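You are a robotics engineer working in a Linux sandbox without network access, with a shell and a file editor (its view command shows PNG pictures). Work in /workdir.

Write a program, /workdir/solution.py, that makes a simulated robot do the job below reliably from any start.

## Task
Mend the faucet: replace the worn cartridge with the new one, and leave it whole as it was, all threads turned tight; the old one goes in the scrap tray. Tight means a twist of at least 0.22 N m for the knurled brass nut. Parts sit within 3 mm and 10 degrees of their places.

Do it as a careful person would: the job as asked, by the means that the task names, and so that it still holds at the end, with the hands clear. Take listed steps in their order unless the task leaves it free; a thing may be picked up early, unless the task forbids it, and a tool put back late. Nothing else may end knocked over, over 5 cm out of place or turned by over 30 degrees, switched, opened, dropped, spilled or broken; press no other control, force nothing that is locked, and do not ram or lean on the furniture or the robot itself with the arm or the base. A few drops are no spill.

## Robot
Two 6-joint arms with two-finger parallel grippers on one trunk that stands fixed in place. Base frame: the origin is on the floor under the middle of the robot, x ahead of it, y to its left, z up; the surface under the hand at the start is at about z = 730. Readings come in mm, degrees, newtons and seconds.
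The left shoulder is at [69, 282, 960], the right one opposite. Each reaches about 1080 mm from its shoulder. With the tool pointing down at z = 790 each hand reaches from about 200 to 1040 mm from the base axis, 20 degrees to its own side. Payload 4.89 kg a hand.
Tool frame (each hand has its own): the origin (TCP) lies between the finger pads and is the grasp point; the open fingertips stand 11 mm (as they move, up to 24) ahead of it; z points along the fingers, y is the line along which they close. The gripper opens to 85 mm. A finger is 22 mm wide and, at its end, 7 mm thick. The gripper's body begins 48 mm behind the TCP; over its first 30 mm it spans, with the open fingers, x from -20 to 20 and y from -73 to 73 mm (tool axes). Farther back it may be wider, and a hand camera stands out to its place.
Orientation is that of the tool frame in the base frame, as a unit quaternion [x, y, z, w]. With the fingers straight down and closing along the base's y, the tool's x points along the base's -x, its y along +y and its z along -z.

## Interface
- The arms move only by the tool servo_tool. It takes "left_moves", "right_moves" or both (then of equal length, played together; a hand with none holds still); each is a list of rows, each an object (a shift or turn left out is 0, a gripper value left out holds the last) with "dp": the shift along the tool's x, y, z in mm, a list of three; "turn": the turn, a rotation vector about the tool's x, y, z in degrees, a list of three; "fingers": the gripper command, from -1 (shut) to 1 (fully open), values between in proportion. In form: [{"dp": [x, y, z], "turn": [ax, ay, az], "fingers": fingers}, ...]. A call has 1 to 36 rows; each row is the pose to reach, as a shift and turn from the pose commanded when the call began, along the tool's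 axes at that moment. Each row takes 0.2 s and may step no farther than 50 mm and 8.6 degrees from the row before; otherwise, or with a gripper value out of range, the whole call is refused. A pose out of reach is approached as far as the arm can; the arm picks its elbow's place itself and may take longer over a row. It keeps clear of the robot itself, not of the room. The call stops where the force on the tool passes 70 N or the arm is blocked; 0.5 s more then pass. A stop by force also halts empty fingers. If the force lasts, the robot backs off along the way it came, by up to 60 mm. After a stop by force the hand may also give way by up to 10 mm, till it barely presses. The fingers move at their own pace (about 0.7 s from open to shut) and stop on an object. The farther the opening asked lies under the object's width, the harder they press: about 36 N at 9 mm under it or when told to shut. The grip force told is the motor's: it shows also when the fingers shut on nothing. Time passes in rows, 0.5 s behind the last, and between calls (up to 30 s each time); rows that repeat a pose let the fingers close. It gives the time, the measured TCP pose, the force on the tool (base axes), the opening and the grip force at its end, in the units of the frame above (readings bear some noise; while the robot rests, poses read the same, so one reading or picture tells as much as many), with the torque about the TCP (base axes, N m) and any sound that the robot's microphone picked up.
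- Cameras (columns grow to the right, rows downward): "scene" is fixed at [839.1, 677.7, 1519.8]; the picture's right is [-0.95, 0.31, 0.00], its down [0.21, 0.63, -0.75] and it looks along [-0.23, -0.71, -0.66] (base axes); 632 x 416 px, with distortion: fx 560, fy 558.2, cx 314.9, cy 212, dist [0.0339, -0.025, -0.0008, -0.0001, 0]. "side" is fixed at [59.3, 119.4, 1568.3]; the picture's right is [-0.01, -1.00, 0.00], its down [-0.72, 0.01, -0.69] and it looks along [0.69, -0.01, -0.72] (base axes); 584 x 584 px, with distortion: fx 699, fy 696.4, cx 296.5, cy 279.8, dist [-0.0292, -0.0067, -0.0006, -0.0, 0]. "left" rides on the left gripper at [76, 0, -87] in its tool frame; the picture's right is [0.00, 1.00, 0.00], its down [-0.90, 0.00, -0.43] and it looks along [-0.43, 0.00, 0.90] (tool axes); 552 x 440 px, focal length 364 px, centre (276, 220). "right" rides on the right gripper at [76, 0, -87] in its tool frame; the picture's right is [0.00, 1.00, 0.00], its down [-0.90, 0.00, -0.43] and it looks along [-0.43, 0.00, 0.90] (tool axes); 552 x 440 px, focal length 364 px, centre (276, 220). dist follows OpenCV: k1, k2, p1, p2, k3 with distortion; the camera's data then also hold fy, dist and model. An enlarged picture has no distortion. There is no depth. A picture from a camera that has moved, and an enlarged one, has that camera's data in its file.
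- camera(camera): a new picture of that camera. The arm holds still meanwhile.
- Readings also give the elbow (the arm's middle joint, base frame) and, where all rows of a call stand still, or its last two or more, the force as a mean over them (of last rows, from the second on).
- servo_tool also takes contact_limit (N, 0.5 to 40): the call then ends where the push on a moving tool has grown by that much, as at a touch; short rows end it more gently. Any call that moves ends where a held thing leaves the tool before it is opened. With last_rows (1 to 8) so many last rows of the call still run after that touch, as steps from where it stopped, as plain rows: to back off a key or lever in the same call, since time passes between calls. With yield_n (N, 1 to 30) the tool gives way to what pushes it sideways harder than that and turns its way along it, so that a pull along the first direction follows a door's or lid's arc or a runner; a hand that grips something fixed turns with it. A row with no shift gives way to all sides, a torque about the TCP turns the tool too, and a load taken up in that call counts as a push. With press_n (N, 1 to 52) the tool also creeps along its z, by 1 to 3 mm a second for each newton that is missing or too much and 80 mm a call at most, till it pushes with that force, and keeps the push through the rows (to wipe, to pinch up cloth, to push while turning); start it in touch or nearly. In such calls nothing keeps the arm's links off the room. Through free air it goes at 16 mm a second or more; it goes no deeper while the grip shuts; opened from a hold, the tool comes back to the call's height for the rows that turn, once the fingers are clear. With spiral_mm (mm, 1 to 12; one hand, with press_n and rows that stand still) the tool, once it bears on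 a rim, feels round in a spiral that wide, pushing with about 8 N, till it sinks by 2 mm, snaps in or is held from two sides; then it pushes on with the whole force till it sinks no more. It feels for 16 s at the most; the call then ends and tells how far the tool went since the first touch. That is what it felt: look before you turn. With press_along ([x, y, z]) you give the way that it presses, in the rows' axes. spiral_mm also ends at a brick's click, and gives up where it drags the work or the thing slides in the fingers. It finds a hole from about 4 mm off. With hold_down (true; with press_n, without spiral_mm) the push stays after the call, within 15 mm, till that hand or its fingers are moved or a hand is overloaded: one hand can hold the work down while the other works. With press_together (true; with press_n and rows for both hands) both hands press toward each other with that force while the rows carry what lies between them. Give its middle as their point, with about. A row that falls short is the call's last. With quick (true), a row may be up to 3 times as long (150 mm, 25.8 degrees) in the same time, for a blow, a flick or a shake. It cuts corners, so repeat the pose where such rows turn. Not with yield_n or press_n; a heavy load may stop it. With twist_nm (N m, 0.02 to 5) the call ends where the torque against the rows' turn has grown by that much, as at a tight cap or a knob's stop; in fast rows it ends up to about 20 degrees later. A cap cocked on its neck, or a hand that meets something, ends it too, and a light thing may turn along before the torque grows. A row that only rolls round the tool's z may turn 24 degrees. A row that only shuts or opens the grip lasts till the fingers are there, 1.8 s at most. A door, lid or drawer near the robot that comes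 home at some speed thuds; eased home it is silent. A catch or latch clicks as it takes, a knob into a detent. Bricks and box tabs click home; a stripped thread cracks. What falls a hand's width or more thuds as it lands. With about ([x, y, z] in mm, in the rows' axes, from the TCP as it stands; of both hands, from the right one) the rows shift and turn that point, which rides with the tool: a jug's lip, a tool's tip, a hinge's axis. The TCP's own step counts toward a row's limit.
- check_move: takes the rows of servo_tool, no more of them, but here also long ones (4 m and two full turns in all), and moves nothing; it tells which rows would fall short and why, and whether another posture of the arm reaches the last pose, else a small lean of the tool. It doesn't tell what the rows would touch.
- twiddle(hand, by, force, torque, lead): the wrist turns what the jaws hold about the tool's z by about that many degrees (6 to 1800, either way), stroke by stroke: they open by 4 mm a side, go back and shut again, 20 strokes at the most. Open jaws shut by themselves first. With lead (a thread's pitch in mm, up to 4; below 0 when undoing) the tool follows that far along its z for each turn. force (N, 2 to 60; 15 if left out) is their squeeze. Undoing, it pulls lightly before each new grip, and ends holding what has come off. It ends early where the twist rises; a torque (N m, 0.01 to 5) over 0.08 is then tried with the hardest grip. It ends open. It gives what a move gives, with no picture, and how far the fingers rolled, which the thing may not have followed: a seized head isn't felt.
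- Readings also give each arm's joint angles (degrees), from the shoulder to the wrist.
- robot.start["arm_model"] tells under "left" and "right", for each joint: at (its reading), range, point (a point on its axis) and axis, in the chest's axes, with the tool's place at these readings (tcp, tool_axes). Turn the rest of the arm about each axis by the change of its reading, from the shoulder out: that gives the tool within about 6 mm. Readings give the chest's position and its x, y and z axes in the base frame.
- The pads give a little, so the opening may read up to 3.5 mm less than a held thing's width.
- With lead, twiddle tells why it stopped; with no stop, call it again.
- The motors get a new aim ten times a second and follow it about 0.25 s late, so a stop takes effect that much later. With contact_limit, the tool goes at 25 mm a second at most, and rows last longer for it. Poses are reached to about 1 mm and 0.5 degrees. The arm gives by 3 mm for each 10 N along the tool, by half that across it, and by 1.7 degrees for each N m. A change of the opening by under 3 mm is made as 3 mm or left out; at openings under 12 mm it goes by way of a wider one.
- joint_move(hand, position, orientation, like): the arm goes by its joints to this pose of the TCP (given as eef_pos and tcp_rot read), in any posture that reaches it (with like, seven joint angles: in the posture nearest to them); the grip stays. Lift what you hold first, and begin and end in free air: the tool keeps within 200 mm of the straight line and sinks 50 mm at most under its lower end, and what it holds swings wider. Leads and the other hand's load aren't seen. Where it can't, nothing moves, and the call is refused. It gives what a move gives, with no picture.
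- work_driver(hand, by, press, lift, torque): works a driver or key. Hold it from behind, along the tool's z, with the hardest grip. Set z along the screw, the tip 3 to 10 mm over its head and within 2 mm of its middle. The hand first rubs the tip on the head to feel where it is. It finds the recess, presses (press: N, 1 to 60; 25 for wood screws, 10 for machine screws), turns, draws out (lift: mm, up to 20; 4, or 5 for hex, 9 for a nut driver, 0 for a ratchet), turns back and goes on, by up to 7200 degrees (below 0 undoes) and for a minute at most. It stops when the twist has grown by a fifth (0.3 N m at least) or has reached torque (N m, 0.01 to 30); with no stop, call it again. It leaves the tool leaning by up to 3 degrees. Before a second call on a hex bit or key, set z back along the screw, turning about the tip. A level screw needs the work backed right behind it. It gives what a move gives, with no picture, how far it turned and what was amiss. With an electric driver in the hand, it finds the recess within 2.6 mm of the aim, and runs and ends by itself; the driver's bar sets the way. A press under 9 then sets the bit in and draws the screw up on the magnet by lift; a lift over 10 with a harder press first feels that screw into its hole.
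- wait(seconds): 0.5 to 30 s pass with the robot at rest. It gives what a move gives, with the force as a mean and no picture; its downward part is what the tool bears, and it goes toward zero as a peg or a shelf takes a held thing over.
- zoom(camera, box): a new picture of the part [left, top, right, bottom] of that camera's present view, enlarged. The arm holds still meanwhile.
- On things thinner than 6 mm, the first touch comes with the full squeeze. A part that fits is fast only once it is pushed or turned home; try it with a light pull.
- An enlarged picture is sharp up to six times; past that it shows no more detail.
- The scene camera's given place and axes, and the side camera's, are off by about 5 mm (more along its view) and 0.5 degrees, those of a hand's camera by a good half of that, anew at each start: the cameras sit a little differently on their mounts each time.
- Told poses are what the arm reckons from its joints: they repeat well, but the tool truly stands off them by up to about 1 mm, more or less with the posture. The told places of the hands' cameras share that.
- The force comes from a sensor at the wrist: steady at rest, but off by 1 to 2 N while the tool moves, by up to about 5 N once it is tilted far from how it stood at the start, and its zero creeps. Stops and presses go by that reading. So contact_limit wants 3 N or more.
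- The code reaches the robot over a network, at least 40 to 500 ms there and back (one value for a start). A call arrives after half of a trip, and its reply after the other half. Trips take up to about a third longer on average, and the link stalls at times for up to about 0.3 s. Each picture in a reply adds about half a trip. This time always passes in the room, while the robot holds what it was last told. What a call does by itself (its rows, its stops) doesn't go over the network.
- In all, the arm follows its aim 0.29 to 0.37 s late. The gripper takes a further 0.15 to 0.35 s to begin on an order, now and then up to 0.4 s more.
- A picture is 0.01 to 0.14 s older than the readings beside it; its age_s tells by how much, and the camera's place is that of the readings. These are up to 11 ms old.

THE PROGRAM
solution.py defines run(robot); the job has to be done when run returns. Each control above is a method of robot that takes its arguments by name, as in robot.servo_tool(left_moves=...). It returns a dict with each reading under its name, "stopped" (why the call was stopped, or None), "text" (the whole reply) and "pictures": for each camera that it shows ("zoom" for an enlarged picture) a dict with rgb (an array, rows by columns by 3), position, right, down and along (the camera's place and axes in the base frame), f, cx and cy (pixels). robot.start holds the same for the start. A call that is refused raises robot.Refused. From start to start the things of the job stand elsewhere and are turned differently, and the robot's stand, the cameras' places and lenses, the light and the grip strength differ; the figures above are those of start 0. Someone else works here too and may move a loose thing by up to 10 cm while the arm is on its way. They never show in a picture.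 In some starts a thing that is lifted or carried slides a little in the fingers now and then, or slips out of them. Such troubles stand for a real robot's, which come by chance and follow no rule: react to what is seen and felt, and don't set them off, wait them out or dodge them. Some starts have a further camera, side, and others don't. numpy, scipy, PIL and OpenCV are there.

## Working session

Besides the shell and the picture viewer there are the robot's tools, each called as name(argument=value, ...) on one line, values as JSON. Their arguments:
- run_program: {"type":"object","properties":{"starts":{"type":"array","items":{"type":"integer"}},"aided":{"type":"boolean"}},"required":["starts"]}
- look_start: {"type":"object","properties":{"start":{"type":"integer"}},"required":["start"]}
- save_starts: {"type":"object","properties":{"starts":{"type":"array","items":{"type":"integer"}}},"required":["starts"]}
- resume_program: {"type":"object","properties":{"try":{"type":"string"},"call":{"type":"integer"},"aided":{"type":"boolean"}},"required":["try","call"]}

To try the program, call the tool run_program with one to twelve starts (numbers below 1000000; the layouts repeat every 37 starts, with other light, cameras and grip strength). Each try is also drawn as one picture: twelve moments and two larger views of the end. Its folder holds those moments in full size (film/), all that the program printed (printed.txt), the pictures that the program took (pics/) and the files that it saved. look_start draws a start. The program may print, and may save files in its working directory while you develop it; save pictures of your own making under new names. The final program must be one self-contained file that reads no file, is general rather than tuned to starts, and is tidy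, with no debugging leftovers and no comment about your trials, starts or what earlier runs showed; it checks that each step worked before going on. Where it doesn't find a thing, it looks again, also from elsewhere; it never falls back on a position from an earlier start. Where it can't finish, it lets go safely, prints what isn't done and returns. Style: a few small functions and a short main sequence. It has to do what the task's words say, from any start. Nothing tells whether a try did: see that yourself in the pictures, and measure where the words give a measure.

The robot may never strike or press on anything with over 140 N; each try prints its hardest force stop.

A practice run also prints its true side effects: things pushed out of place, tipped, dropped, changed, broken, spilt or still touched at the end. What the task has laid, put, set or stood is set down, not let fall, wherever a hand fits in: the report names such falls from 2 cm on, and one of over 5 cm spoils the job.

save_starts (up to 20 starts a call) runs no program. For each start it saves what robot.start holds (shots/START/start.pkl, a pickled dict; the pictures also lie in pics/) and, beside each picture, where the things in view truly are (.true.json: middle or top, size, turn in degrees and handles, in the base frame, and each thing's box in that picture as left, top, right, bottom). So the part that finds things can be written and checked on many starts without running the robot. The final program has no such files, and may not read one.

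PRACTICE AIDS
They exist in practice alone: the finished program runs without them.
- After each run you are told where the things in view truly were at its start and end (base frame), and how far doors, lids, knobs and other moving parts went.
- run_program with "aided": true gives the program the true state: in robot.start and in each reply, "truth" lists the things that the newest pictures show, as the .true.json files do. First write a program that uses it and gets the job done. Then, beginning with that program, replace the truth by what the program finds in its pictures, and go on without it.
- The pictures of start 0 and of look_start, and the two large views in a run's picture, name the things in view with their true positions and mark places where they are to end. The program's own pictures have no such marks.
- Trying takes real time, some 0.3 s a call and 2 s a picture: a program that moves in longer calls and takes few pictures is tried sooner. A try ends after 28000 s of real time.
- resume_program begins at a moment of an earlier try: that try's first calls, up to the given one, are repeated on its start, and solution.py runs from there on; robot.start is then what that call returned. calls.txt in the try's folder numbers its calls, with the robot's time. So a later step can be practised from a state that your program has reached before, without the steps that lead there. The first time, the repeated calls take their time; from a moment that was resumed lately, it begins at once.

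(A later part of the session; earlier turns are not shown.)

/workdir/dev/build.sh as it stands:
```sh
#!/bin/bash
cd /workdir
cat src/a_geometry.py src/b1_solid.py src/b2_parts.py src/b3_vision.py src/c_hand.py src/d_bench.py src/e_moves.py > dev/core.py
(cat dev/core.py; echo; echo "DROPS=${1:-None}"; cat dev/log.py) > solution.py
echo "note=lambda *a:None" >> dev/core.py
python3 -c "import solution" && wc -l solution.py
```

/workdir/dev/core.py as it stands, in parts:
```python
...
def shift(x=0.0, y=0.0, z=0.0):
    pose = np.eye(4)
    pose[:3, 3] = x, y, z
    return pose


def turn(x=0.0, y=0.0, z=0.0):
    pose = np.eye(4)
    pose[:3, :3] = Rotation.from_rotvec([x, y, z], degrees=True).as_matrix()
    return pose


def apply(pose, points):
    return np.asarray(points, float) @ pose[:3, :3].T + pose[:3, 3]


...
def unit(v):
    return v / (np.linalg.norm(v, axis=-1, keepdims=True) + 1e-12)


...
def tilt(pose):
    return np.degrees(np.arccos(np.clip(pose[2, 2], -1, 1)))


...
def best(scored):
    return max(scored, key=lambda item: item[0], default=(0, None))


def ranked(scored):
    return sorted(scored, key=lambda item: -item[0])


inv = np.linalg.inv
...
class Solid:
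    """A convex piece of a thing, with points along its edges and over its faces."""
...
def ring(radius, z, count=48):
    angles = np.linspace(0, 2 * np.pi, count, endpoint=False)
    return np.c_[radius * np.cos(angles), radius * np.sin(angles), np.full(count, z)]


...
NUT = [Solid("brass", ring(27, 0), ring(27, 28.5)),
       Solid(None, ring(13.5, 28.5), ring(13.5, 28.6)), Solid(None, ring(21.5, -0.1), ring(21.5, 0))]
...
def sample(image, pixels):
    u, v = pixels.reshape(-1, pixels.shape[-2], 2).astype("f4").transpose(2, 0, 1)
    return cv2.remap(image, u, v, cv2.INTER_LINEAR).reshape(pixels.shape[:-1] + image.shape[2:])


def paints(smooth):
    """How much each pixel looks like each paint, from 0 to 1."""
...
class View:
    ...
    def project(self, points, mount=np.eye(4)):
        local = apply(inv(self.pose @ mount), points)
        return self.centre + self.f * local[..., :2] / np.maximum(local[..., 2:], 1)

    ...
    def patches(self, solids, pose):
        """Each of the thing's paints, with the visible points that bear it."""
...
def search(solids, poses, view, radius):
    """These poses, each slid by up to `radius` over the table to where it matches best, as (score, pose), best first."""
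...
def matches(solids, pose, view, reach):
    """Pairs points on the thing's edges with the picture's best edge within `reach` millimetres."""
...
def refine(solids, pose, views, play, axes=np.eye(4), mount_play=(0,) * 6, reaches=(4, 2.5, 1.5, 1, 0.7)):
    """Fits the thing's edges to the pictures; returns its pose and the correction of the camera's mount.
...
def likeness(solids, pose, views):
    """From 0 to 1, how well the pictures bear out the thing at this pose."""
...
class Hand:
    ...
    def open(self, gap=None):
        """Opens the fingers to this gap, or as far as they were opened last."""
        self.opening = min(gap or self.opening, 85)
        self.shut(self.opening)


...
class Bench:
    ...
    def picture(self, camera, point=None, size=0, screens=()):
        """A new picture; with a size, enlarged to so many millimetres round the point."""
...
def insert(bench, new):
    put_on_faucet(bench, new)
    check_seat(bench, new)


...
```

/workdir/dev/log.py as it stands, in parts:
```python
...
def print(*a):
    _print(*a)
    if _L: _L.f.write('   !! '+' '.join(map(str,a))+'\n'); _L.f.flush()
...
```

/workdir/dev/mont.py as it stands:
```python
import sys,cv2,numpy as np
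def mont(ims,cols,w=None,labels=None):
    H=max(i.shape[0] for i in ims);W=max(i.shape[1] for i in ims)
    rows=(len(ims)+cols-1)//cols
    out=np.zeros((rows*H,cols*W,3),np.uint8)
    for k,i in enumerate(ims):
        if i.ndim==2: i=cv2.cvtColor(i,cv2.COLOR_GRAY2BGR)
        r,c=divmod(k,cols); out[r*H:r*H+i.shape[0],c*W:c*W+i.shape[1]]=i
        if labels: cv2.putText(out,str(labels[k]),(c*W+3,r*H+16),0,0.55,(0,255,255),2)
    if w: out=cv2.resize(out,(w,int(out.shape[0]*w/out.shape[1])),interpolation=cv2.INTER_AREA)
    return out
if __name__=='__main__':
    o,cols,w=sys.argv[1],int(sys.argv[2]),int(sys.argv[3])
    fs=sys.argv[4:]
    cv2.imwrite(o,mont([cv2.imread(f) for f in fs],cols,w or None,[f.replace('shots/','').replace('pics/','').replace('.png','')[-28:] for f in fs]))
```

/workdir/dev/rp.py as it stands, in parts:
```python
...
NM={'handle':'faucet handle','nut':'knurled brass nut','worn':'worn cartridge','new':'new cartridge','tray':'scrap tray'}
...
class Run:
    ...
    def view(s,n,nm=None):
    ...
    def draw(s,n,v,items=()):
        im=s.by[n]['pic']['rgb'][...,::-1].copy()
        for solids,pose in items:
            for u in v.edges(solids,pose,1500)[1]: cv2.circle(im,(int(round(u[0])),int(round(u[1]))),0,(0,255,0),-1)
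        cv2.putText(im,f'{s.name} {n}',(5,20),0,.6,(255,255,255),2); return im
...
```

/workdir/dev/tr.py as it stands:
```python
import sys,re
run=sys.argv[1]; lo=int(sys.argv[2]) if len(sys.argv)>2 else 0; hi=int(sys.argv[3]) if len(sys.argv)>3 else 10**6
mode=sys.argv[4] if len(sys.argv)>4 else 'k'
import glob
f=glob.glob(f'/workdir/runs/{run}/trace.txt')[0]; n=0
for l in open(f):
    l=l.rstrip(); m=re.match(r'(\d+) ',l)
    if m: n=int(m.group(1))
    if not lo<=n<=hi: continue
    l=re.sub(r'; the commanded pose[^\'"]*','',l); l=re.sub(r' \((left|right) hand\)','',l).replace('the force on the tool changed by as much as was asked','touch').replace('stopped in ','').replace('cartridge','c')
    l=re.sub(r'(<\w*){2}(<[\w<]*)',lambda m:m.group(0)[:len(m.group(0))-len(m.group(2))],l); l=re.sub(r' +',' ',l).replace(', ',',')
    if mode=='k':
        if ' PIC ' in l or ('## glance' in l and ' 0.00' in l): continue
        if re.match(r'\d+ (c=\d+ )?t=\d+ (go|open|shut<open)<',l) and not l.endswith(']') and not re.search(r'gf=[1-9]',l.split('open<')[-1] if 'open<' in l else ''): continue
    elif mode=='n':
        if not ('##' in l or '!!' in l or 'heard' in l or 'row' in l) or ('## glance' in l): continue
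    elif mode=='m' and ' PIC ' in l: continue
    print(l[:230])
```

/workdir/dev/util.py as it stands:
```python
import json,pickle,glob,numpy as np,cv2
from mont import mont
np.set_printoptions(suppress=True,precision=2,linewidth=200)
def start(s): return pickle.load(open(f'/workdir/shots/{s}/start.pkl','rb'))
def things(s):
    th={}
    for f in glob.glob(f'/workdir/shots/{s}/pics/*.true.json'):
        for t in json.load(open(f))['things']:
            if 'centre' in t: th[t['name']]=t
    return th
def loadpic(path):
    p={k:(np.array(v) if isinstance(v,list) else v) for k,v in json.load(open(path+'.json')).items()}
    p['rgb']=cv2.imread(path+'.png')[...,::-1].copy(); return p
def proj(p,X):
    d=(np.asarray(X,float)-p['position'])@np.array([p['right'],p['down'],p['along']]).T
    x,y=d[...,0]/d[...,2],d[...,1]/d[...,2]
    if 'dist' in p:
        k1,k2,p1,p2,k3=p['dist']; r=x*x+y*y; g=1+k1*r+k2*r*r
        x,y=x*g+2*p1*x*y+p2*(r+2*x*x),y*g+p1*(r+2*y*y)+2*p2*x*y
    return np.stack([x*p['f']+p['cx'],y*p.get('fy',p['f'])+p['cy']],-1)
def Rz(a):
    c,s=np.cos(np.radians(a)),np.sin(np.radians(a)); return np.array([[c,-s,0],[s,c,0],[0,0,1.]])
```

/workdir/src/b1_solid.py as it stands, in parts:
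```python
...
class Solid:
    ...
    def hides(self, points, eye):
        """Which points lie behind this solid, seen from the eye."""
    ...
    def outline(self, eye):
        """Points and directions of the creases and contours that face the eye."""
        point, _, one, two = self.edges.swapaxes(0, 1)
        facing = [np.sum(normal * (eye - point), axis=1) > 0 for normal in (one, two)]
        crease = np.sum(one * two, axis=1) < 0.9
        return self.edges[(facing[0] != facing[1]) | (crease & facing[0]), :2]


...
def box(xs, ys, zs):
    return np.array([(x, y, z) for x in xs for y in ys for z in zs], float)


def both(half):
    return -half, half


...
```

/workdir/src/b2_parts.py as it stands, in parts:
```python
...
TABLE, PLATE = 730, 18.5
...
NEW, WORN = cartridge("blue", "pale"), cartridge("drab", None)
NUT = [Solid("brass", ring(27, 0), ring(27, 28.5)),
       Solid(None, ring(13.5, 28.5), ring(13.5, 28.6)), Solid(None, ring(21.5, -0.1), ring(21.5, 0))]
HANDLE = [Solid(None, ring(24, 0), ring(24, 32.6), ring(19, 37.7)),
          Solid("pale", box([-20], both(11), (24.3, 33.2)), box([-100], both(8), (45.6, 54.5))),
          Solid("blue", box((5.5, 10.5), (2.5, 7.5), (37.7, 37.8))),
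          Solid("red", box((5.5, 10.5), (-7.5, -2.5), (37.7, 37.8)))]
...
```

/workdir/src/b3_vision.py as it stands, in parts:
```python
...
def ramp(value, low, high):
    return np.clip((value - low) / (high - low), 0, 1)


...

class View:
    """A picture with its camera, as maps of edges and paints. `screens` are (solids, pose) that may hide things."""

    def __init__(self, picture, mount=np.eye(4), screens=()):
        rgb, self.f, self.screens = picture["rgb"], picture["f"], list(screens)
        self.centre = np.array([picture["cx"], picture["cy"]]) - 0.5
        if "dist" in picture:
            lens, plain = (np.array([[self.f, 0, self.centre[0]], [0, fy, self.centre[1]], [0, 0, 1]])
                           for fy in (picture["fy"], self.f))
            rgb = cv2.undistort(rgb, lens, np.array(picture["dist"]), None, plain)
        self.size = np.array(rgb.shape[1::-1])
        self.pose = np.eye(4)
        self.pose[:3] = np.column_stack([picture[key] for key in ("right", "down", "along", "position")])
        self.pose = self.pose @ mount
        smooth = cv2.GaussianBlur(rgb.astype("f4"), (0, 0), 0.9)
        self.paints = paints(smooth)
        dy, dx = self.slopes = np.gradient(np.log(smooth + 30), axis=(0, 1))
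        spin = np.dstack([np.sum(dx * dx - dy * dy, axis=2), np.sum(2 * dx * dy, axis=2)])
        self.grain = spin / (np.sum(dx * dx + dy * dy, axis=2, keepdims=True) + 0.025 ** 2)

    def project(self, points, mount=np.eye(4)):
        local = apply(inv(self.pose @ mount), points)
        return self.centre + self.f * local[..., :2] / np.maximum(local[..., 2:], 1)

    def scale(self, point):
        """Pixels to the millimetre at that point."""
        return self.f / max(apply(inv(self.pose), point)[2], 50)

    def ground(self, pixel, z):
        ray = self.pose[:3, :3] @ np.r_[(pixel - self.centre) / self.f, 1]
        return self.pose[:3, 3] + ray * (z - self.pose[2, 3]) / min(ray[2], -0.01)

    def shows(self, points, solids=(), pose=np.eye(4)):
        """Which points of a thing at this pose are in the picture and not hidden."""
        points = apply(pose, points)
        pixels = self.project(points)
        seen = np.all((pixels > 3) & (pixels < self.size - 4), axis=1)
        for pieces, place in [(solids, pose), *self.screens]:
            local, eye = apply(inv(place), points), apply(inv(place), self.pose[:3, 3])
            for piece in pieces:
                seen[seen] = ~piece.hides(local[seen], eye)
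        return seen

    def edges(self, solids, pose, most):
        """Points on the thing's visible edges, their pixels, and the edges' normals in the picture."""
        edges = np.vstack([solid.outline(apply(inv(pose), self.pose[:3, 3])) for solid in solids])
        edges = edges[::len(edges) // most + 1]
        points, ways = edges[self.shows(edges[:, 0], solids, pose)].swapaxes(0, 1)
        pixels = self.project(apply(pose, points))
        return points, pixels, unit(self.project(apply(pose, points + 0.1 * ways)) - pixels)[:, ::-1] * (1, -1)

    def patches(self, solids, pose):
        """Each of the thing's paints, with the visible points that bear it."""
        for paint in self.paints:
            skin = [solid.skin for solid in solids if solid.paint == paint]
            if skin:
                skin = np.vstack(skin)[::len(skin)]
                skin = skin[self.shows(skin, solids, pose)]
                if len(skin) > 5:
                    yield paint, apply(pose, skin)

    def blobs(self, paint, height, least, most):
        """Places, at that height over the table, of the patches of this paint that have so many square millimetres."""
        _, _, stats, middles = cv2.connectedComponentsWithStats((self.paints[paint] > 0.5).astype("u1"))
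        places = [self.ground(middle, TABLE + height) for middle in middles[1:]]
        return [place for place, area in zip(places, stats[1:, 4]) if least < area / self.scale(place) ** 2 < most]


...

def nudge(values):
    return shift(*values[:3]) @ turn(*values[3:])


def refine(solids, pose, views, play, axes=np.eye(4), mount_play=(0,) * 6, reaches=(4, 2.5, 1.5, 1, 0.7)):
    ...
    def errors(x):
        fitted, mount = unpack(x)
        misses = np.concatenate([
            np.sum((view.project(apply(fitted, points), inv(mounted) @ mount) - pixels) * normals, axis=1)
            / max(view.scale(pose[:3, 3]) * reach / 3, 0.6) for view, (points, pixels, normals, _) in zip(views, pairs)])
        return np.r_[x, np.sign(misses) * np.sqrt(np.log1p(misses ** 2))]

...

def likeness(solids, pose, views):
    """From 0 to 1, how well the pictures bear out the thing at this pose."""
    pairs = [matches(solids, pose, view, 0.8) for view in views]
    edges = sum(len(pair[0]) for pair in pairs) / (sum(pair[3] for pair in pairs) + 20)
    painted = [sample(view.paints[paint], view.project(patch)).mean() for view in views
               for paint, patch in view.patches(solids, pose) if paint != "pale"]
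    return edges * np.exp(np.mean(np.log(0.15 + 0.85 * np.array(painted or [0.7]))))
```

View /workdir/dev/m1.png

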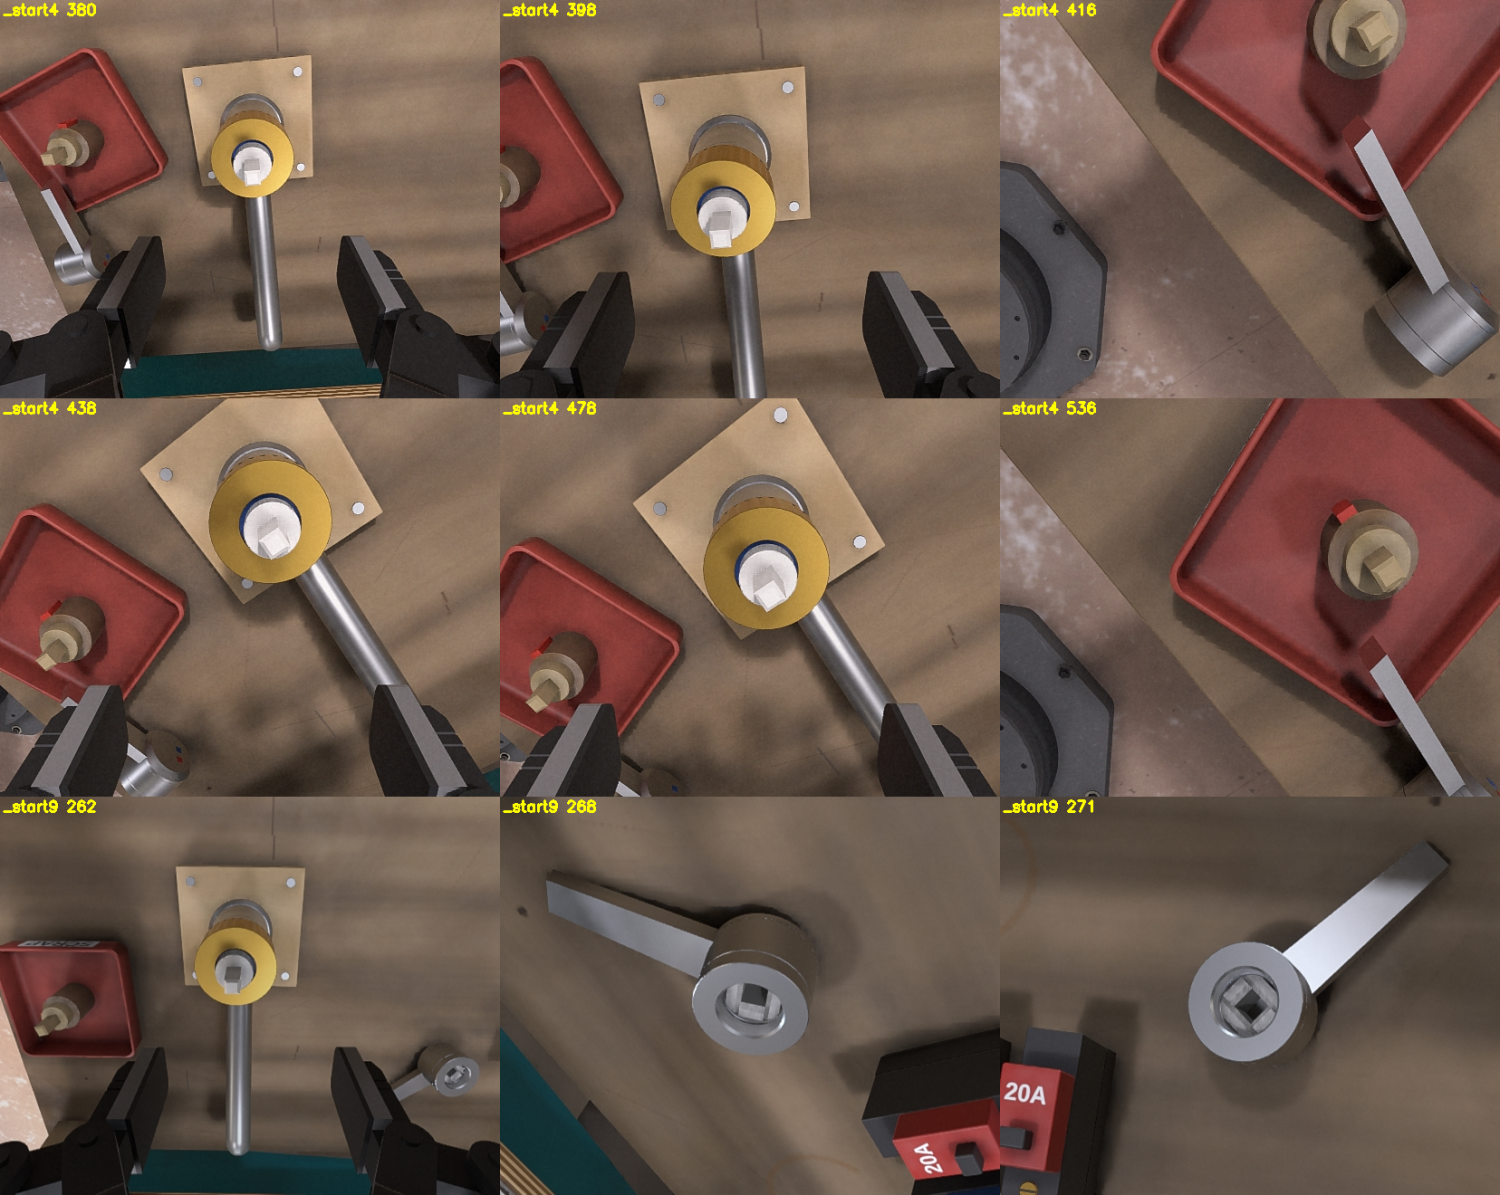

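```bash
cd /workdir/dev && grep -h -A0 "## confirm nut\|## seat nut" ../runs/016*/trace.txt | awk '/confirm/{s=$4} /seat/{print s, $0}' | sed 's/p=\[.*\] yaw/yaw/' | cut -c1-120; python3 tr.py 016_start19 60 130 n | grep nut | cut -c1-150; cat > t6.py <<'EOF'
from rp import *
from mont import mont
np.set_printoptions(suppress=True,precision=1,linewidth=200)
ims=[]
for run,ns,rot in (('015_start3',(225,227),90),('015_start3',(202,205),180),('015_start14',(257,260),147)):
    r=Run(run); vs=[r.view(n,'nut') for n in ns]; t=r.by[ns[0]]['T'][NM['nut']]; print(t)
    c=np.array(t['centre'],float)
    ps=[shift(*c)@turn(z=y)@turn(y=rot)@shift(z=-14.25) for y in range(0,360,6)]
    fits=[refine(NUT,p,vs,(3,3,3,5,5,10,0))[0] for p in [p for v in vs for _,p in search(NUT,ps,v,0)[:3]]]
    s,p=best((likeness(NUT,p,vs),p) for p in fits); print(s,apply(p,(0,0,14.25)),tilt(p))
    for n,v in zip(ns,vs):
        ims.append(r.draw(n,v,[(NUT,p)])[40:400,90:470]); m=matches(NUT,p,v,.8); print(len(m[0])/m[3],[(k,sample(v.paints[k],v.project(q)).mean()) for k,q in v.patches(NUT,p)])
cv2.imwrite('m1.png',mont(ims,3,1500))
EOF
python3 t6.py
```

```text
0.53    ## seat nut 1.00 yaw=137.8 tilt=0.0 d=[ 0.44 -0.65 -2.59] r=[0.   0.   2.83] TRUE [792.0, 0.0, 831.0] -62 t0
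0.58    ## seat nut 1.00 yaw=88.5 tilt=0.0 d=[ 0.22 -0.03 -2.15] r=[ 0.   0.  -1.4] TRUE [660.0, 90.0, 831.0] -120 t0
0.75    ## seat nut 1.00 yaw=135.3 tilt=0.0 d=[-0.35 -0.62 -2.34] r=[ 0.    0.   -0.11] TRUE [721.0, 71.0, 831.0] -42 t0
0.52    ## seat nut 1.00 yaw=137.0 tilt=0.0 d=[ 0.52 -0.76 -2.41] r=[0.   0.   1.93] TRUE [686.0, -35.0, 831.0] -59 t0
0.73    ## seat nut 1.00 yaw=136.0 tilt=0.0 d=[-0.44 -0.65 -1.82] r=[0.   0.   0.76] TRUE [544.0, 35.0, 831.0] -68 t0
0.74    ## seat nut 1.00 yaw=137.7 tilt=0.0 d=[-0.54 -0.37 -2.14] r=[0.   0.   2.42] TRUE [792.0, 0.0, 831.0] -100 t0
0.61    ## seat nut 1.00 yaw=132.6 tilt=0.0 d=[ 0.81 -0.56 -2.06] r=[ 0.    0.   -2.58] TRUE [757.0, -106.0, 831.0] -89 
0.78    ## seat nut 1.00 yaw=136.6 tilt=0.0 d=[-0.02 -0.45 -2.36] r=[0.   0.   1.59] TRUE [615.0, 35.0, 831.0] -75 t0
0.47    ## seat nut 0.00 yaw=90.1 tilt=0.0 d=[0. 0. 0.] r=[0. 0. 0.] TRUE [810.0, 40.0, 831.0] -128 t0
0.51    ## seat nut 1.00 yaw=90.9 tilt=0.0 d=[ 0.63 -0.14 -2.24] r=[0.   0.   0.81] TRUE [810.0, 40.0, 831.0] 6 t0
0.65    ## seat nut 1.00 yaw=92.2 tilt=0.0 d=[ 0.48 -0.36 -2.43] r=[0.  0.  2.6] TRUE [760.0, -10.0, 831.0] -102 t0
0.68    ## seat nut 1.00 yaw=-179.2 tilt=0.0 d=[-0.03 -0.57 -2.33] r=[0.   0.   0.52] TRUE [510.0, 510.0, 831.0] 14 t0
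0.67    ## seat nut 1.00 yaw=132.2 tilt=0.0 d=[-0.02 -0.33 -2.38] r=[ 0.    0.   -2.88] TRUE [757.0, -35.0, 831.0] -69 t
 ## pull nut 0.00 TRUE [757.0,-106.0,834.0] 34 t0
 ## pull nut 0.00 TRUE [757.0,-106.0,835.0] -17 t0
 ## pull nut 2.60 TRUE [757.0,-107.0,839.0] -66 t0
 ## measure nut 0.83 p=[611.7 -70.3 887.8] yaw=-21.5 tilt=1.0 d=[0.59 1.36 2.35] r=[-0.27 -0.77 1.26] TRUE [612.0,-69.0,904.0] -76 t0
 ## confirm nut 0.67 p=[613.9 -68.7 728.1] yaw=-15.9 tilt=0.2 TRUE [613.0,-67.0,744.0] -75 t0
{'name': 'knurled brass nut', 'centre': [503.0, 102.0, 757.0], 'size': [54.0, 54.0, 28.0], 'yaw': 122.0, 'tilt': 90, 'foot_top_z': [725.0, 789.0]}
0.73287463 [502.7 102.8 755.7] 88.41437443402744
0.7933673469387755 [('brass', np.float32(0.87056595))]
0.9011627906976745 [('brass', np.float32(0.93862873))]
{'name': 'knurled brass nut', 'centre': [505.0, 100.0, 744.0], 'size': [54.0, 54.0, 28.0], 'yaw': 37.0, 'tilt': 0, 'foot_top_z': [730.0, 758.0]}
0.030337077 [505.2  99.1 747.9] 173.93414538668938
0.23958333333333334 [('brass', np.float32(0.0))]
0.20967741935483872 [('brass', np.float32(0.0))]
{'name': 'knurled brass nut', 'centre': [724.0, 141.0, 756.0], 'size': [54.0, 54.0, 28.0], 'yaw': -90.0, 'tilt': 147, 'foot_top_z': [725.0, 788.0]}
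0.7841766 [724.3 141.3 754.9] 146.996321941059
0.8622448979591837 [('brass', np.float32(0.9536392))]
0.8520408163265306 [('brass', np.float32(0.901589))]
```

View /workdir/dev/m1.png

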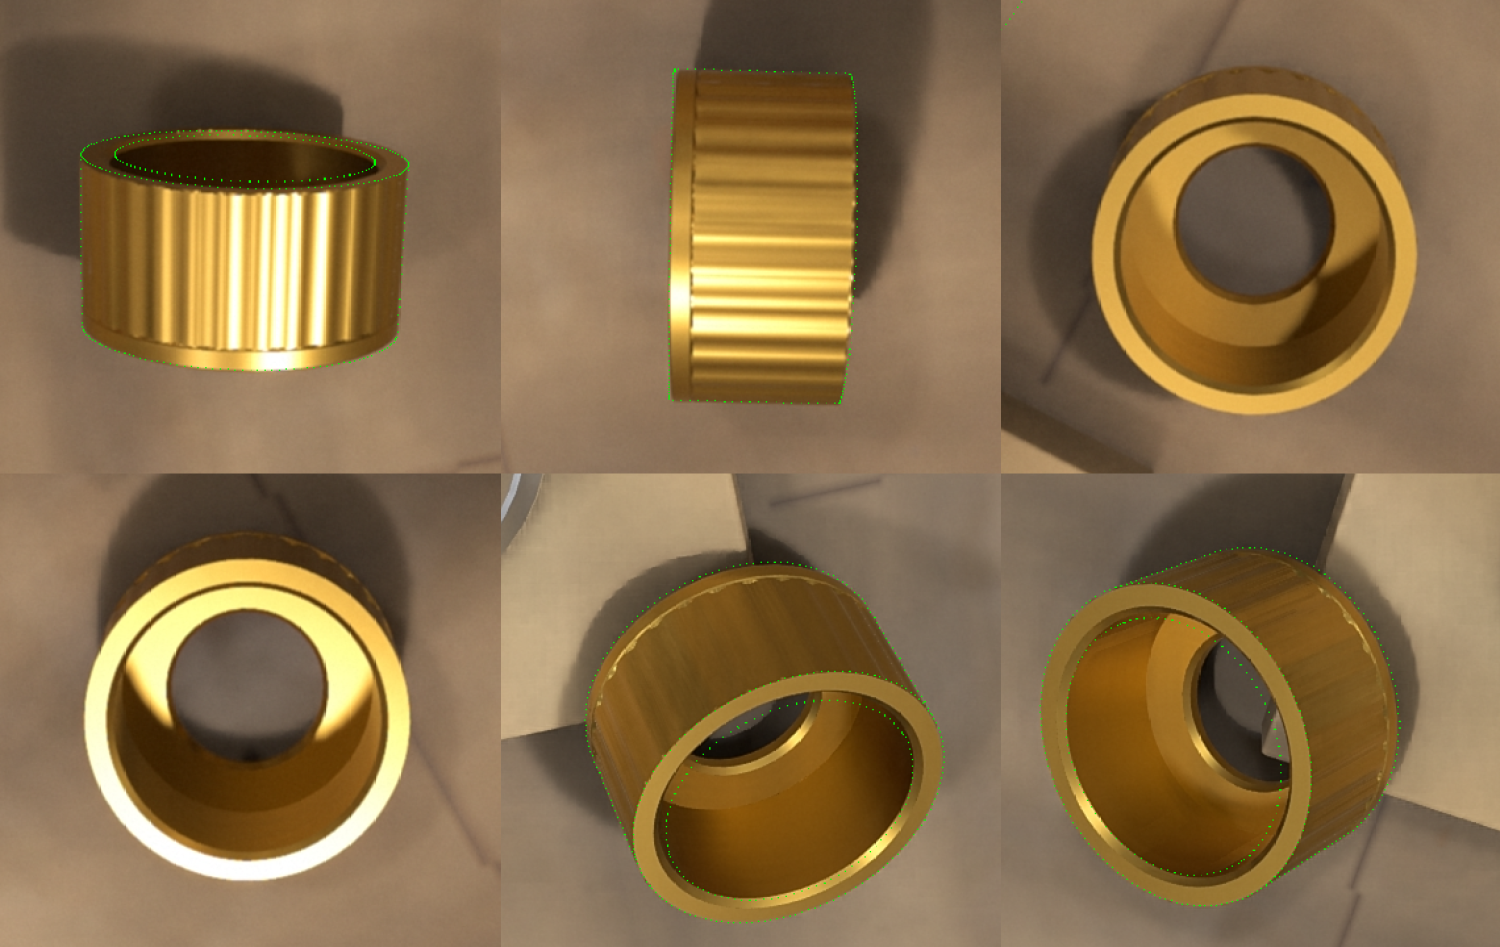

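```bash
cd /workdir/dev && cat > t7.py <<'EOF'
from rp import *
from mont import mont
np.set_printoptions(suppress=True,precision=2,linewidth=200)
D=[];ims=[]
for run in sorted(glob.glob('../runs/016*')):
    r=Run(run[8:])
    for e in r.log:
        if 'check_seat<screw_on' in e['stack']: D.append((r,e['n'],r.view(e['n'],'nut')))
def nut(R,h,hole): return [Solid("brass", ring(27, 0), ring(R, h)),Solid(None, ring(hole, h), ring(hole, h+.1)), Solid(None, ring(23.3, -0.1), ring(23.3, 0))]
for R,h,hole in ((27,28.5,13.5),(26.7,28,13.5),(26.7,28,13.2),(26.8,28,13.0),(26.5,28,13.2)):
    N=nut(R,h,hole); out=[]
    for r,n,v in D:
        S=r.F@shift(z=87); p=refine(N,S,[v],(1,1,4,0,0,0,0))[0]; m=matches(N,p,v,.8)
        out.append([p[2,3]-817,len(m[0])/m[3],*[sample(v.paints[k],v.project(q)).mean() for k,q in v.patches(N,p)]])
        if hole==13.2 and R==26.7: ims.append(r.draw(n,v,[(N,p)])[40:400,90:470])
    out=np.array(out); print(R,h,hole,out[:,0].mean().round(2),out[:,1],out[:,2])
cv2.imwrite('m1.png',mont([ims[k] for k in (0,3,8,9)],4,1500))
EOF
python3 t7.py
```

```text
27 28.5 13.5 -2.3 [0.99 0.99 0.99 0.99 0.99 1.   1.   0.99 1.   0.99 0.99 0.99 0.99] [0.46 0.55 0.78 0.47 0.77 0.79 0.61 0.81 0.45 0.47 0.64 0.67 0.65]
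26.7 28 13.5 0.06 [1.   0.99 0.99 0.99 0.99 1.   1.   1.   1.   0.99 0.99 1.   1.  ] [0.42 0.47 0.81 0.41 0.76 0.78 0.53 0.87 0.39 0.39 0.62 0.74 0.72]
26.7 28 13.2 0.19 [0.99 0.99 0.99 0.99 0.99 1.   1.   1.   0.99 0.99 0.99 0.99 1.  ] [0.42 0.46 0.78 0.41 0.75 0.78 0.53 0.85 0.39 0.39 0.62 0.72 0.7 ]
26.8 28 13.0 -0.54 [0.99 0.97 0.99 0.98 1.   1.   0.98 0.99 0.99 0.95 0.96 0.99 1.  ] [0.44 0.54 0.77 0.43 0.73 0.77 0.6  0.82 0.4  0.42 0.59 0.72 0.67]
26.5 28 13.2 1.71 [0.99 0.98 0.99 0.99 0.99 0.99 0.99 0.99 0.99 0.99 0.99 0.99 1.  ] [0.57 0.57 0.78 0.56 0.68 0.77 0.69 0.83 0.52 0.49 0.64 0.7  0.68]
```

View /workdir/dev/m1.png

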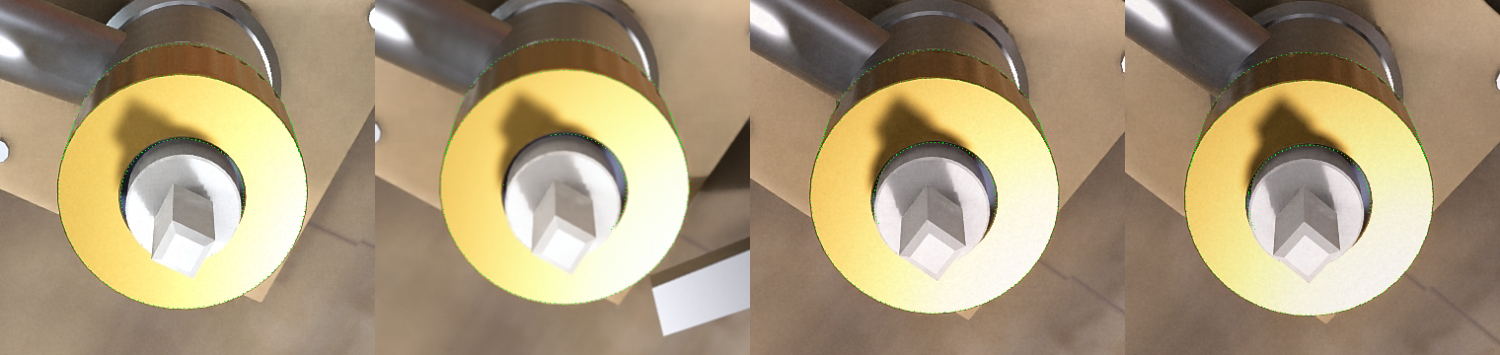

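```bash
cd /workdir && cp -r src old/src_v2 && python3 - <<'EOF'
import re
def sub(f,a,b,c=1):
    s=open(f).read(); assert s.count(a)>=1,(f,a); open(f,'w').write(s.replace(a,b) if c==0 else s.replace(a,b,c))
f='src/b2_parts.py'
sub(f,'''NUT = [Solid("brass", ring(27, 0), ring(27, 28.5)),
       Solid(None, ring(13.5, 28.5), ring(13.5, 28.6)), Solid(None, ring(21.5, -0.1), ring(21.5, 0))]
HANDLE = [Solid(None, ring(24, 0), ring(24, 32.6), ring(19, 37.7)),
          Solid("pale", box([-20], both(11), (24.3, 33.2)), box([-100], both(8), (45.6, 54.5))),
''','''NUT = [Solid("brass", ring(27, 0), ring(26.7, 28)),
       Solid(None, ring(13.4, 28), ring(13.4, 28.1)), Solid(None, ring(23.3, -0.1), ring(23.3, 0))]
HANDLE = [Solid(None, ring(24, 0), ring(24, 32.6), ring(19, 37.7)),
          Solid("pale", box([-20], both(11), (24.3, 33.2)), box([-100], both(8), (45.6, 54.5))),
          Solid(None, ring(13.5, -0.1), ring(13.5, 0)),
''')
f='src/b1_solid.py'
sub(f,'''def both(half):''','''def grid(radius, step=4):
    steps = np.arange(-(radius // step), radius // step + 1) * step
    return box(steps, steps, [0])


def both(half):''')
f='src/b3_vision.py'
s=open(f).read()
a=s.index('class View:'); b=s.index('def nudge(')
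s=s[:a]+'''class View:
    """A picture with its camera, as maps of edges and paints. `screens` are the known things, as (solids, pose)."""

    def __init__(self, picture, mount=np.eye(4), screens=()):
        rgb, self.f, self.screens = picture["rgb"], picture["f"], list(screens)
        self.centre = np.array([picture["cx"], picture["cy"]]) - 0.5
        if "dist" in picture:
            lens, plain = (np.array([[self.f, 0, self.centre[0]], [0, fy, self.centre[1]], [0, 0, 1]])
                           for fy in (picture["fy"], self.f))
            rgb = cv2.undistort(rgb, lens, np.array(picture["dist"]), None, plain)
        self.size = np.array(rgb.shape[1::-1])
        self.pose = np.eye(4)
        self.pose[:3] = np.column_stack([picture[key] for key in ("right", "down", "along", "position")])
        self.pose = self.pose @ mount
        smooth = cv2.GaussianBlur(rgb.astype("f4"), (0, 0), 0.9)
        self.paints = paints(smooth)
        dy, dx = self.slopes = np.gradient(np.log(smooth + 30), axis=(0, 1))
        spin = np.dstack([np.sum(dx * dx - dy * dy, axis=2), np.sum(2 * dx * dy, axis=2)])
        self.grain = spin / (np.sum(dx * dx + dy * dy, axis=2, keepdims=True) + 0.025 ** 2)
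        self.unclaimed = np.ones(rgb.shape[:2], "f4")
        for solids, pose in self.screens:
            points, pixels, _ = self.edges(solids, pose, 3000)
            for pixel, scale in zip(pixels.round().astype(int), self.scale(apply(pose, points))):
                cv2.circle(self.unclaimed, pixel.tolist(), int(1.5 * scale + 1.5), 0, -1)

    def project(self, points, mount=np.eye(4)):
        local = apply(inv(self.pose @ mount), points)
        return self.centre + self.f * local[..., :2] / np.maximum(local[..., 2:], 1)

    def scale(self, points):
        """Pixels to the millimetre at these points."""
        return self.f / np.maximum(apply(inv(self.pose), points)[..., 2], 50)

    def ground(self, pixels, z):
        rays = np.insert((pixels - self.centre) / self.f, 2, 1, axis=-1) @ self.pose[:3, :3].T
        return self.pose[:3, 3] + rays * (z - self.pose[2, 3]) / np.minimum(rays[..., 2:], -0.01)

    def shows(self, points, solids, pose):
        """Which points of a thing at this pose are in the picture and not hidden."""
        points = apply(pose, points)
        pixels = self.project(points)
        seen = np.all((pixels > 3) & (pixels < self.size - 4), axis=1)
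        for pieces, place in [(solids, pose), *self.screens]:
            local, eye = apply(inv(place), points), apply(inv(place), self.pose[:3, 3])
            for piece in pieces:
                seen[seen] = ~piece.hides(local[seen], eye)
        return seen

    def edges(self, solids, pose, most):
        """Points on the thing's visible edges, their pixels, and the edges' normals in the picture."""
        edges = np.vstack([solid.outline(apply(inv(pose), self.pose[:3, 3])) for solid in solids])
        edges = edges[::len(edges) // most + 1]
        points, ways = edges[self.shows(edges[:, 0], solids, pose)].swapaxes(0, 1)
        pixels = self.project(apply(pose, points))
        return points, pixels, unit(self.project(apply(pose, points + 0.1 * ways)) - pixels)[:, ::-1] * (1, -1)

    def patches(self, solids, pose):
        """Each of the thing's paints, with the visible points that bear it."""
        for paint in self.paints:
            skin = [solid.skin for solid in solids if solid.paint == paint]
            if skin:
                skin = np.vstack(skin)[::len(skin)]
                skin = skin[self.shows(skin, solids, pose)]
                if len(skin) > 5:
                    yield paint, apply(pose, skin)

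    def scores(self, solids, poses, slides):
        """For each pose and each slide of it, roughly how well the thing matches the picture there."""
        blur = max(2.2 * self.scale(poses[0][:3, 3]), 1)
        grain = cv2.GaussianBlur(self.grain * self.unclaimed[..., None], (0, 0), blur) * max(blur / 1.5, 1) ** 0.5
        scores = np.zeros((len(poses), len(slides)))
        for pose, score in zip(poses, scores):
            points, _, normals = self.edges(solids, pose, 200)
            if len(points) > 15:
                spin = np.c_[normals[:, 0] ** 2 - normals[:, 1] ** 2, 2 * normals[:, 0] * normals[:, 1]]
                score += np.sum(sample(grain, self.project(apply(pose, points) + slides[:, None])) * spin, axis=(1, 2))
                score /= len(points) + 20
                for paint, patch in self.patches(solids, pose):
                    score += 0.2 * (sample(self.paints[paint], self.project(patch + slides[:, None])).mean(axis=1) - 0.4)
        return scores

    def blobs(self, paint, height, least, most):
        """Places, at that height over the table, of the patches of this paint that have so many square millimetres."""
        _, _, stats, middles = cv2.connectedComponentsWithStats((self.paints[paint] > 0.5).astype("u1"))
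        places = self.ground(middles[1:], TABLE + height)
        areas = stats[1:, 4] / self.scale(places) ** 2
        return list(places[(least < areas) & (areas < most)])

    def news(self, before):
        """Places with edges that are due neither to known things nor to what an earlier picture shows, as (amount, place)."""
        places = self.ground(np.indices(self.size).T, TABLE + 20)
        old = cv2.dilate(np.linalg.norm(before.grain, axis=2), np.ones((5, 5)))
        new = np.linalg.norm(self.grain, axis=2) * self.unclaimed - sample(1 - old, before.project(places)).clip(0, 1) * -1 - 1
        amounts = cv2.GaussianBlur(ramp(new, 0.3, 0.6), (0, 0), 14)
        for _ in range(3):
            peak = np.unravel_index(amounts.argmax(), amounts.shape)
            yield amounts[peak], places[peak]
            amounts[np.linalg.norm(places - places[peak], axis=2) < 60] = 0


def search(solids, poses, views, slides=np.zeros((1, 3))):
    """These poses, each slid to where it matches the pictures best, as (score, pose), best first."""
    scores = sum(view.scores(solids, poses, slides) for view in views)
    return ranked((score.max(), shift(*slides[score.argmax()]) @ pose) for pose, score in zip(poses, scores))


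def matches(solids, pose, view, reach):
    """Pairs points on the thing's edges with the picture's best edge within `reach` millimetres, if there is one."""
    points, pixels, normals = view.edges(solids, pose, 600)
    if not len(points):
        return points, pixels, normals, np.zeros(0, bool)
    steps = np.linspace(-1, 1, 21)
    line = pixels[:, None] + normals[:, None] * steps[:, None] * max(reach * view.scale(apply(pose, points[0])), 1.8)
    dy, dx = (sample(slope, line) for slope in view.slopes)
    nx, ny = normals.T[:, :, None, None]
    across, along = np.linalg.norm([nx * dx + ny * dy, ny * dx - nx * dy], axis=3)
    peak = np.pad((across[:, 1:-1] >= across[:, :-2]) & (across[:, 1:-1] > across[:, 2:]), ((0, 0), (1, 1)))
    worth = np.sqrt(across) * (1 - 0.5 * steps ** 2) * (peak & (across > 0.012) & (across > 1.7 * along))
    return points, line[np.arange(len(line)), worth.argmax(axis=1)], normals, worth.max(axis=1) > 0


'''+s[b:]
s=s.replace('''            np.sum((view.project(apply(fitted, points), inv(mounted) @ mount) - pixels) * normals, axis=1)
            / max(view.scale(pose[:3, 3]) * reach / 3, 0.6) for view, (points, pixels, normals, _) in zip(views, pairs)])''','''            np.sum((view.project(apply(fitted, points), inv(mounted) @ mount) - pixels) * normals, axis=1)[met]
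            / max(view.scale(pose[:3, 3]) * reach / 3, 0.6) for view, (points, pixels, normals, met) in zip(views, pairs)])''')
s=s.replace('''        new = np.linalg.norm(self.grain, axis=2) * self.unclaimed - sample(1 - old, before.project(places)).clip(0, 1) * -1 - 1
''','''        new = np.linalg.norm(self.grain, axis=2) * self.unclaimed - 1 + sample(1 - old, before.project(places))
''')
a=s.index('def likeness(')
s=s[:a]+'''def likeness(solids, pose, views):
    """From 0 to 1, how well the pictures bear out the thing at this pose."""
    met, painted = [], {}
    for view in views:
        _, pixels, _, found = matches(solids, pose, view, 0.8)
        met += list(found[view.unclaimed[tuple(pixels.clip(0, view.size - 1).astype(int).T[::-1])] > 0])
        for paint, patch in view.patches(solids, pose):
            painted.setdefault(paint, []).extend(sample(view.paints[paint], view.project(patch))[0 if False else slice(None)])
    return sum(met) / (len(met) + 20), {k: np.mean(v) for k, v in painted.items()}
'''
open(f,'w').write(s.replace('[0 if False else slice(None)]',''))
EOF
dev/build.sh; cd dev; cat > t8.py <<'EOF'
# statistics of edge and paint shares for true fits and for the wrong cartridge
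from rp import *
np.set_printoptions(suppress=True,precision=2,linewidth=200)
S={}
for run in sorted(glob.glob('../runs/016*'))+sorted(glob.glob('../runs/015*')):
    r=Run(run[8:]); n=None
    for l in r.lines:
        if ' PIC ' in l: n=int(l.split()[0])
        g=re.search(r'## confirm (\w+)\D*([-\d.]+) p=\[(.*?)\] yaw=(\S+) tilt=(\S+)',l)
        if g and float(g.group(2))>.45 and float(g.group(5))<3:
            nm={'scrap':'tray'}.get(g.group(1),g.group(1)); P=shift(*map(float,g.group(3).split()))@turn(z=float(g.group(4))); v=r.view(n,nm); so=getattr(r.b,nm).solids
            P=refine(so,P,[v],(3,3,2,0,0,4,0))[0]
            e,p=likeness(so,P,[v]); key=nm+('_seat' if P[2,3]>790 else '')
            for k,x in dict(p,edges=e).items(): S.setdefault((key,k),[]).append(x)
            if nm in('new','worn'):
                e,p=likeness(WORN if nm=='new' else NEW,P,[v])
                for k,x in p.items(): S.setdefault((key+' WRONG',k),[]).append(x)
            Q=shift(60,60)@P
            if P[2,3]<790:
                Q=refine(so,Q,[v],(8,8,3,0,0,10,0))[0]; e,p=likeness(so,Q,[v])
                for k,x in dict(p,edges=e).items(): S.setdefault((key+' OFF',k),[]).append(x)
for k in sorted(S): print(k,len(S[k]),np.percentile(S[k],[0,5,25,50,75,95,100]))
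EOF
python3 t8.py
```

```text
1195 solution.py
('handle', 'blue') 29 [0.56 0.69 0.86 0.93 0.97 0.99 0.99]
('handle', 'edges') 29 [0.82 0.82 0.85 0.87 0.88 0.88 0.9 ]
('handle', 'pale') 29 [0.91 0.94 1.   1.   1.   1.   1.  ]
('handle', 'red') 29 [0.58 0.68 0.86 0.9  0.95 0.98 0.99]
('handle OFF', 'blue') 21 [0. 0. 0. 0. 0. 0. 0.]
('handle OFF', 'edges') 29 [0.04 0.04 0.07 0.15 0.18 0.37 0.38]
('handle OFF', 'pale') 21 [0.   0.   0.   0.02 0.06 0.27 0.32]
('handle OFF', 'red') 21 [0. 0. 0. 0. 0. 0. 0.]
('handle_seat', 'blue') 37 [0.62 0.65 0.78 0.87 0.91 0.95 0.96]
('handle_seat', 'edges') 37 [0.67 0.86 0.88 0.88 0.89 0.9  0.9 ]
('handle_seat', 'pale') 37 [0.84 0.96 1.   1.   1.   1.   1.  ]
('handle_seat', 'red') 37 [0.64 0.65 0.72 0.79 0.83 0.9  0.92]
('new', 'blue') 31 [0.57 0.58 0.69 0.73 0.78 0.88 0.9 ]
('new', 'edges') 31 [0.9  0.91 0.92 0.92 0.93 0.94 0.94]
('new', 'pale') 31 [0.8  0.81 0.84 0.89 0.93 0.95 0.96]
('new', 'red') 29 [0.87 0.88 0.9  0.98 1.   1.   1.  ]
('new OFF', 'blue') 27 [0. 0. 0. 0. 0. 0. 0.]
('new OFF', 'edges') 31 [0.   0.   0.05 0.12 0.18 0.26 0.29]
('new OFF', 'pale') 3 [0. 0. 0. 0. 0. 0. 0.]
('new OFF', 'red') 8 [0. 0. 0. 0. 0. 0. 0.]
('new WRONG', 'drab') 31 [0.02 0.03 0.06 0.14 0.25 0.33 0.37]
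('new WRONG', 'red') 29 [0.87 0.88 0.9  0.98 1.   1.   1.  ]
('new_seat', 'blue') 16 [0.92 0.93 0.96 0.97 0.98 1.   1.  ]
('new_seat', 'edges') 16 [0.85 0.86 0.9  0.91 0.92 0.93 0.93]
('new_seat', 'pale') 16 [0.83 0.85 0.87 0.91 0.94 0.96 0.97]
('new_seat', 'red') 15 [0.96 0.99 1.   1.   1.   1.   1.  ]
('new_seat WRONG', 'drab') 16 [0.   0.   0.01 0.02 0.03 0.06 0.07]
('new_seat WRONG', 'red') 15 [0.96 0.99 1.   1.   1.   1.   1.  ]
('nut', 'brass') 35 [0.49 0.55 0.62 0.68 0.75 0.8  0.83]
('nut', 'edges') 35 [0.55 0.92 0.93 0.94 0.94 0.95 0.95]
('nut OFF', 'brass') 29 [0. 0. 0. 0. 0. 0. 0.]
('nut OFF', 'edges') 35 [0.   0.   0.04 0.22 0.29 0.41 0.51]
('nut_seat', 'brass') 14 [0.38 0.39 0.45 0.66 0.77 0.82 0.86]
('nut_seat', 'edges') 14 [0.93 0.93 0.94 0.94 0.94 0.94 0.94]
('tray', 'edges') 18 [0.57 0.59 0.62 0.68 0.7  0.72 0.73]
('tray', 'red') 18 [0.8  0.94 0.98 1.   1.   1.   1.  ]
('tray OFF', 'edges') 18 [0.04 0.05 0.09 0.12 0.15 0.21 0.24]
('tray OFF', 'red') 18 [0.44 0.49 0.51 0.56 0.64 0.8  0.83]
('worn', 'drab') 21 [0.18 0.25 0.3  0.34 0.59 0.96 0.98]
('worn', 'edges') 21 [0.9  0.91 0.92 0.92 0.93 0.93 0.94]
('worn', 'red') 21 [0.96 0.99 1.   1.   1.   1.   1.  ]
('worn OFF', 'drab') 15 [0.   0.   0.01 0.03 0.8  1.   1.  ]
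('worn OFF', 'edges') 21 [0.   0.   0.14 0.21 0.34 0.44 0.45]
('worn OFF', 'red') 2 [0.16 0.18 0.29 0.42 0.55 0.65 0.68]
('worn WRONG', 'blue') 21 [0. 0. 0. 0. 0. 0. 0.]
('worn WRONG', 'pale') 21 [0.   0.   0.5  0.57 0.97 0.99 1.  ]
('worn WRONG', 'red') 21 [0.96 0.99 1.   1.   1.   1.   1.  ]
('worn_seat', 'drab') 22 [0.87 0.87 0.9  0.93 0.98 0.99 0.99]
('worn_seat', 'edges') 22 [0.89 0.89 0.9  0.91 0.92 0.93 0.93]
('worn_seat', 'red') 22 [1. 1. 1. 1. 1. 1. 1.]
('worn_seat WRONG', 'blue') 22 [0. 0. 0. 0. 0. 0. 0.]
('worn_seat WRONG', 'pale') 22 [0.   0.   0.   0.01 0.02 0.06 0.1 ]
('worn_seat WRONG', 'red') 22 [1. 1. 1. 1. 1. 1. 1.]
```

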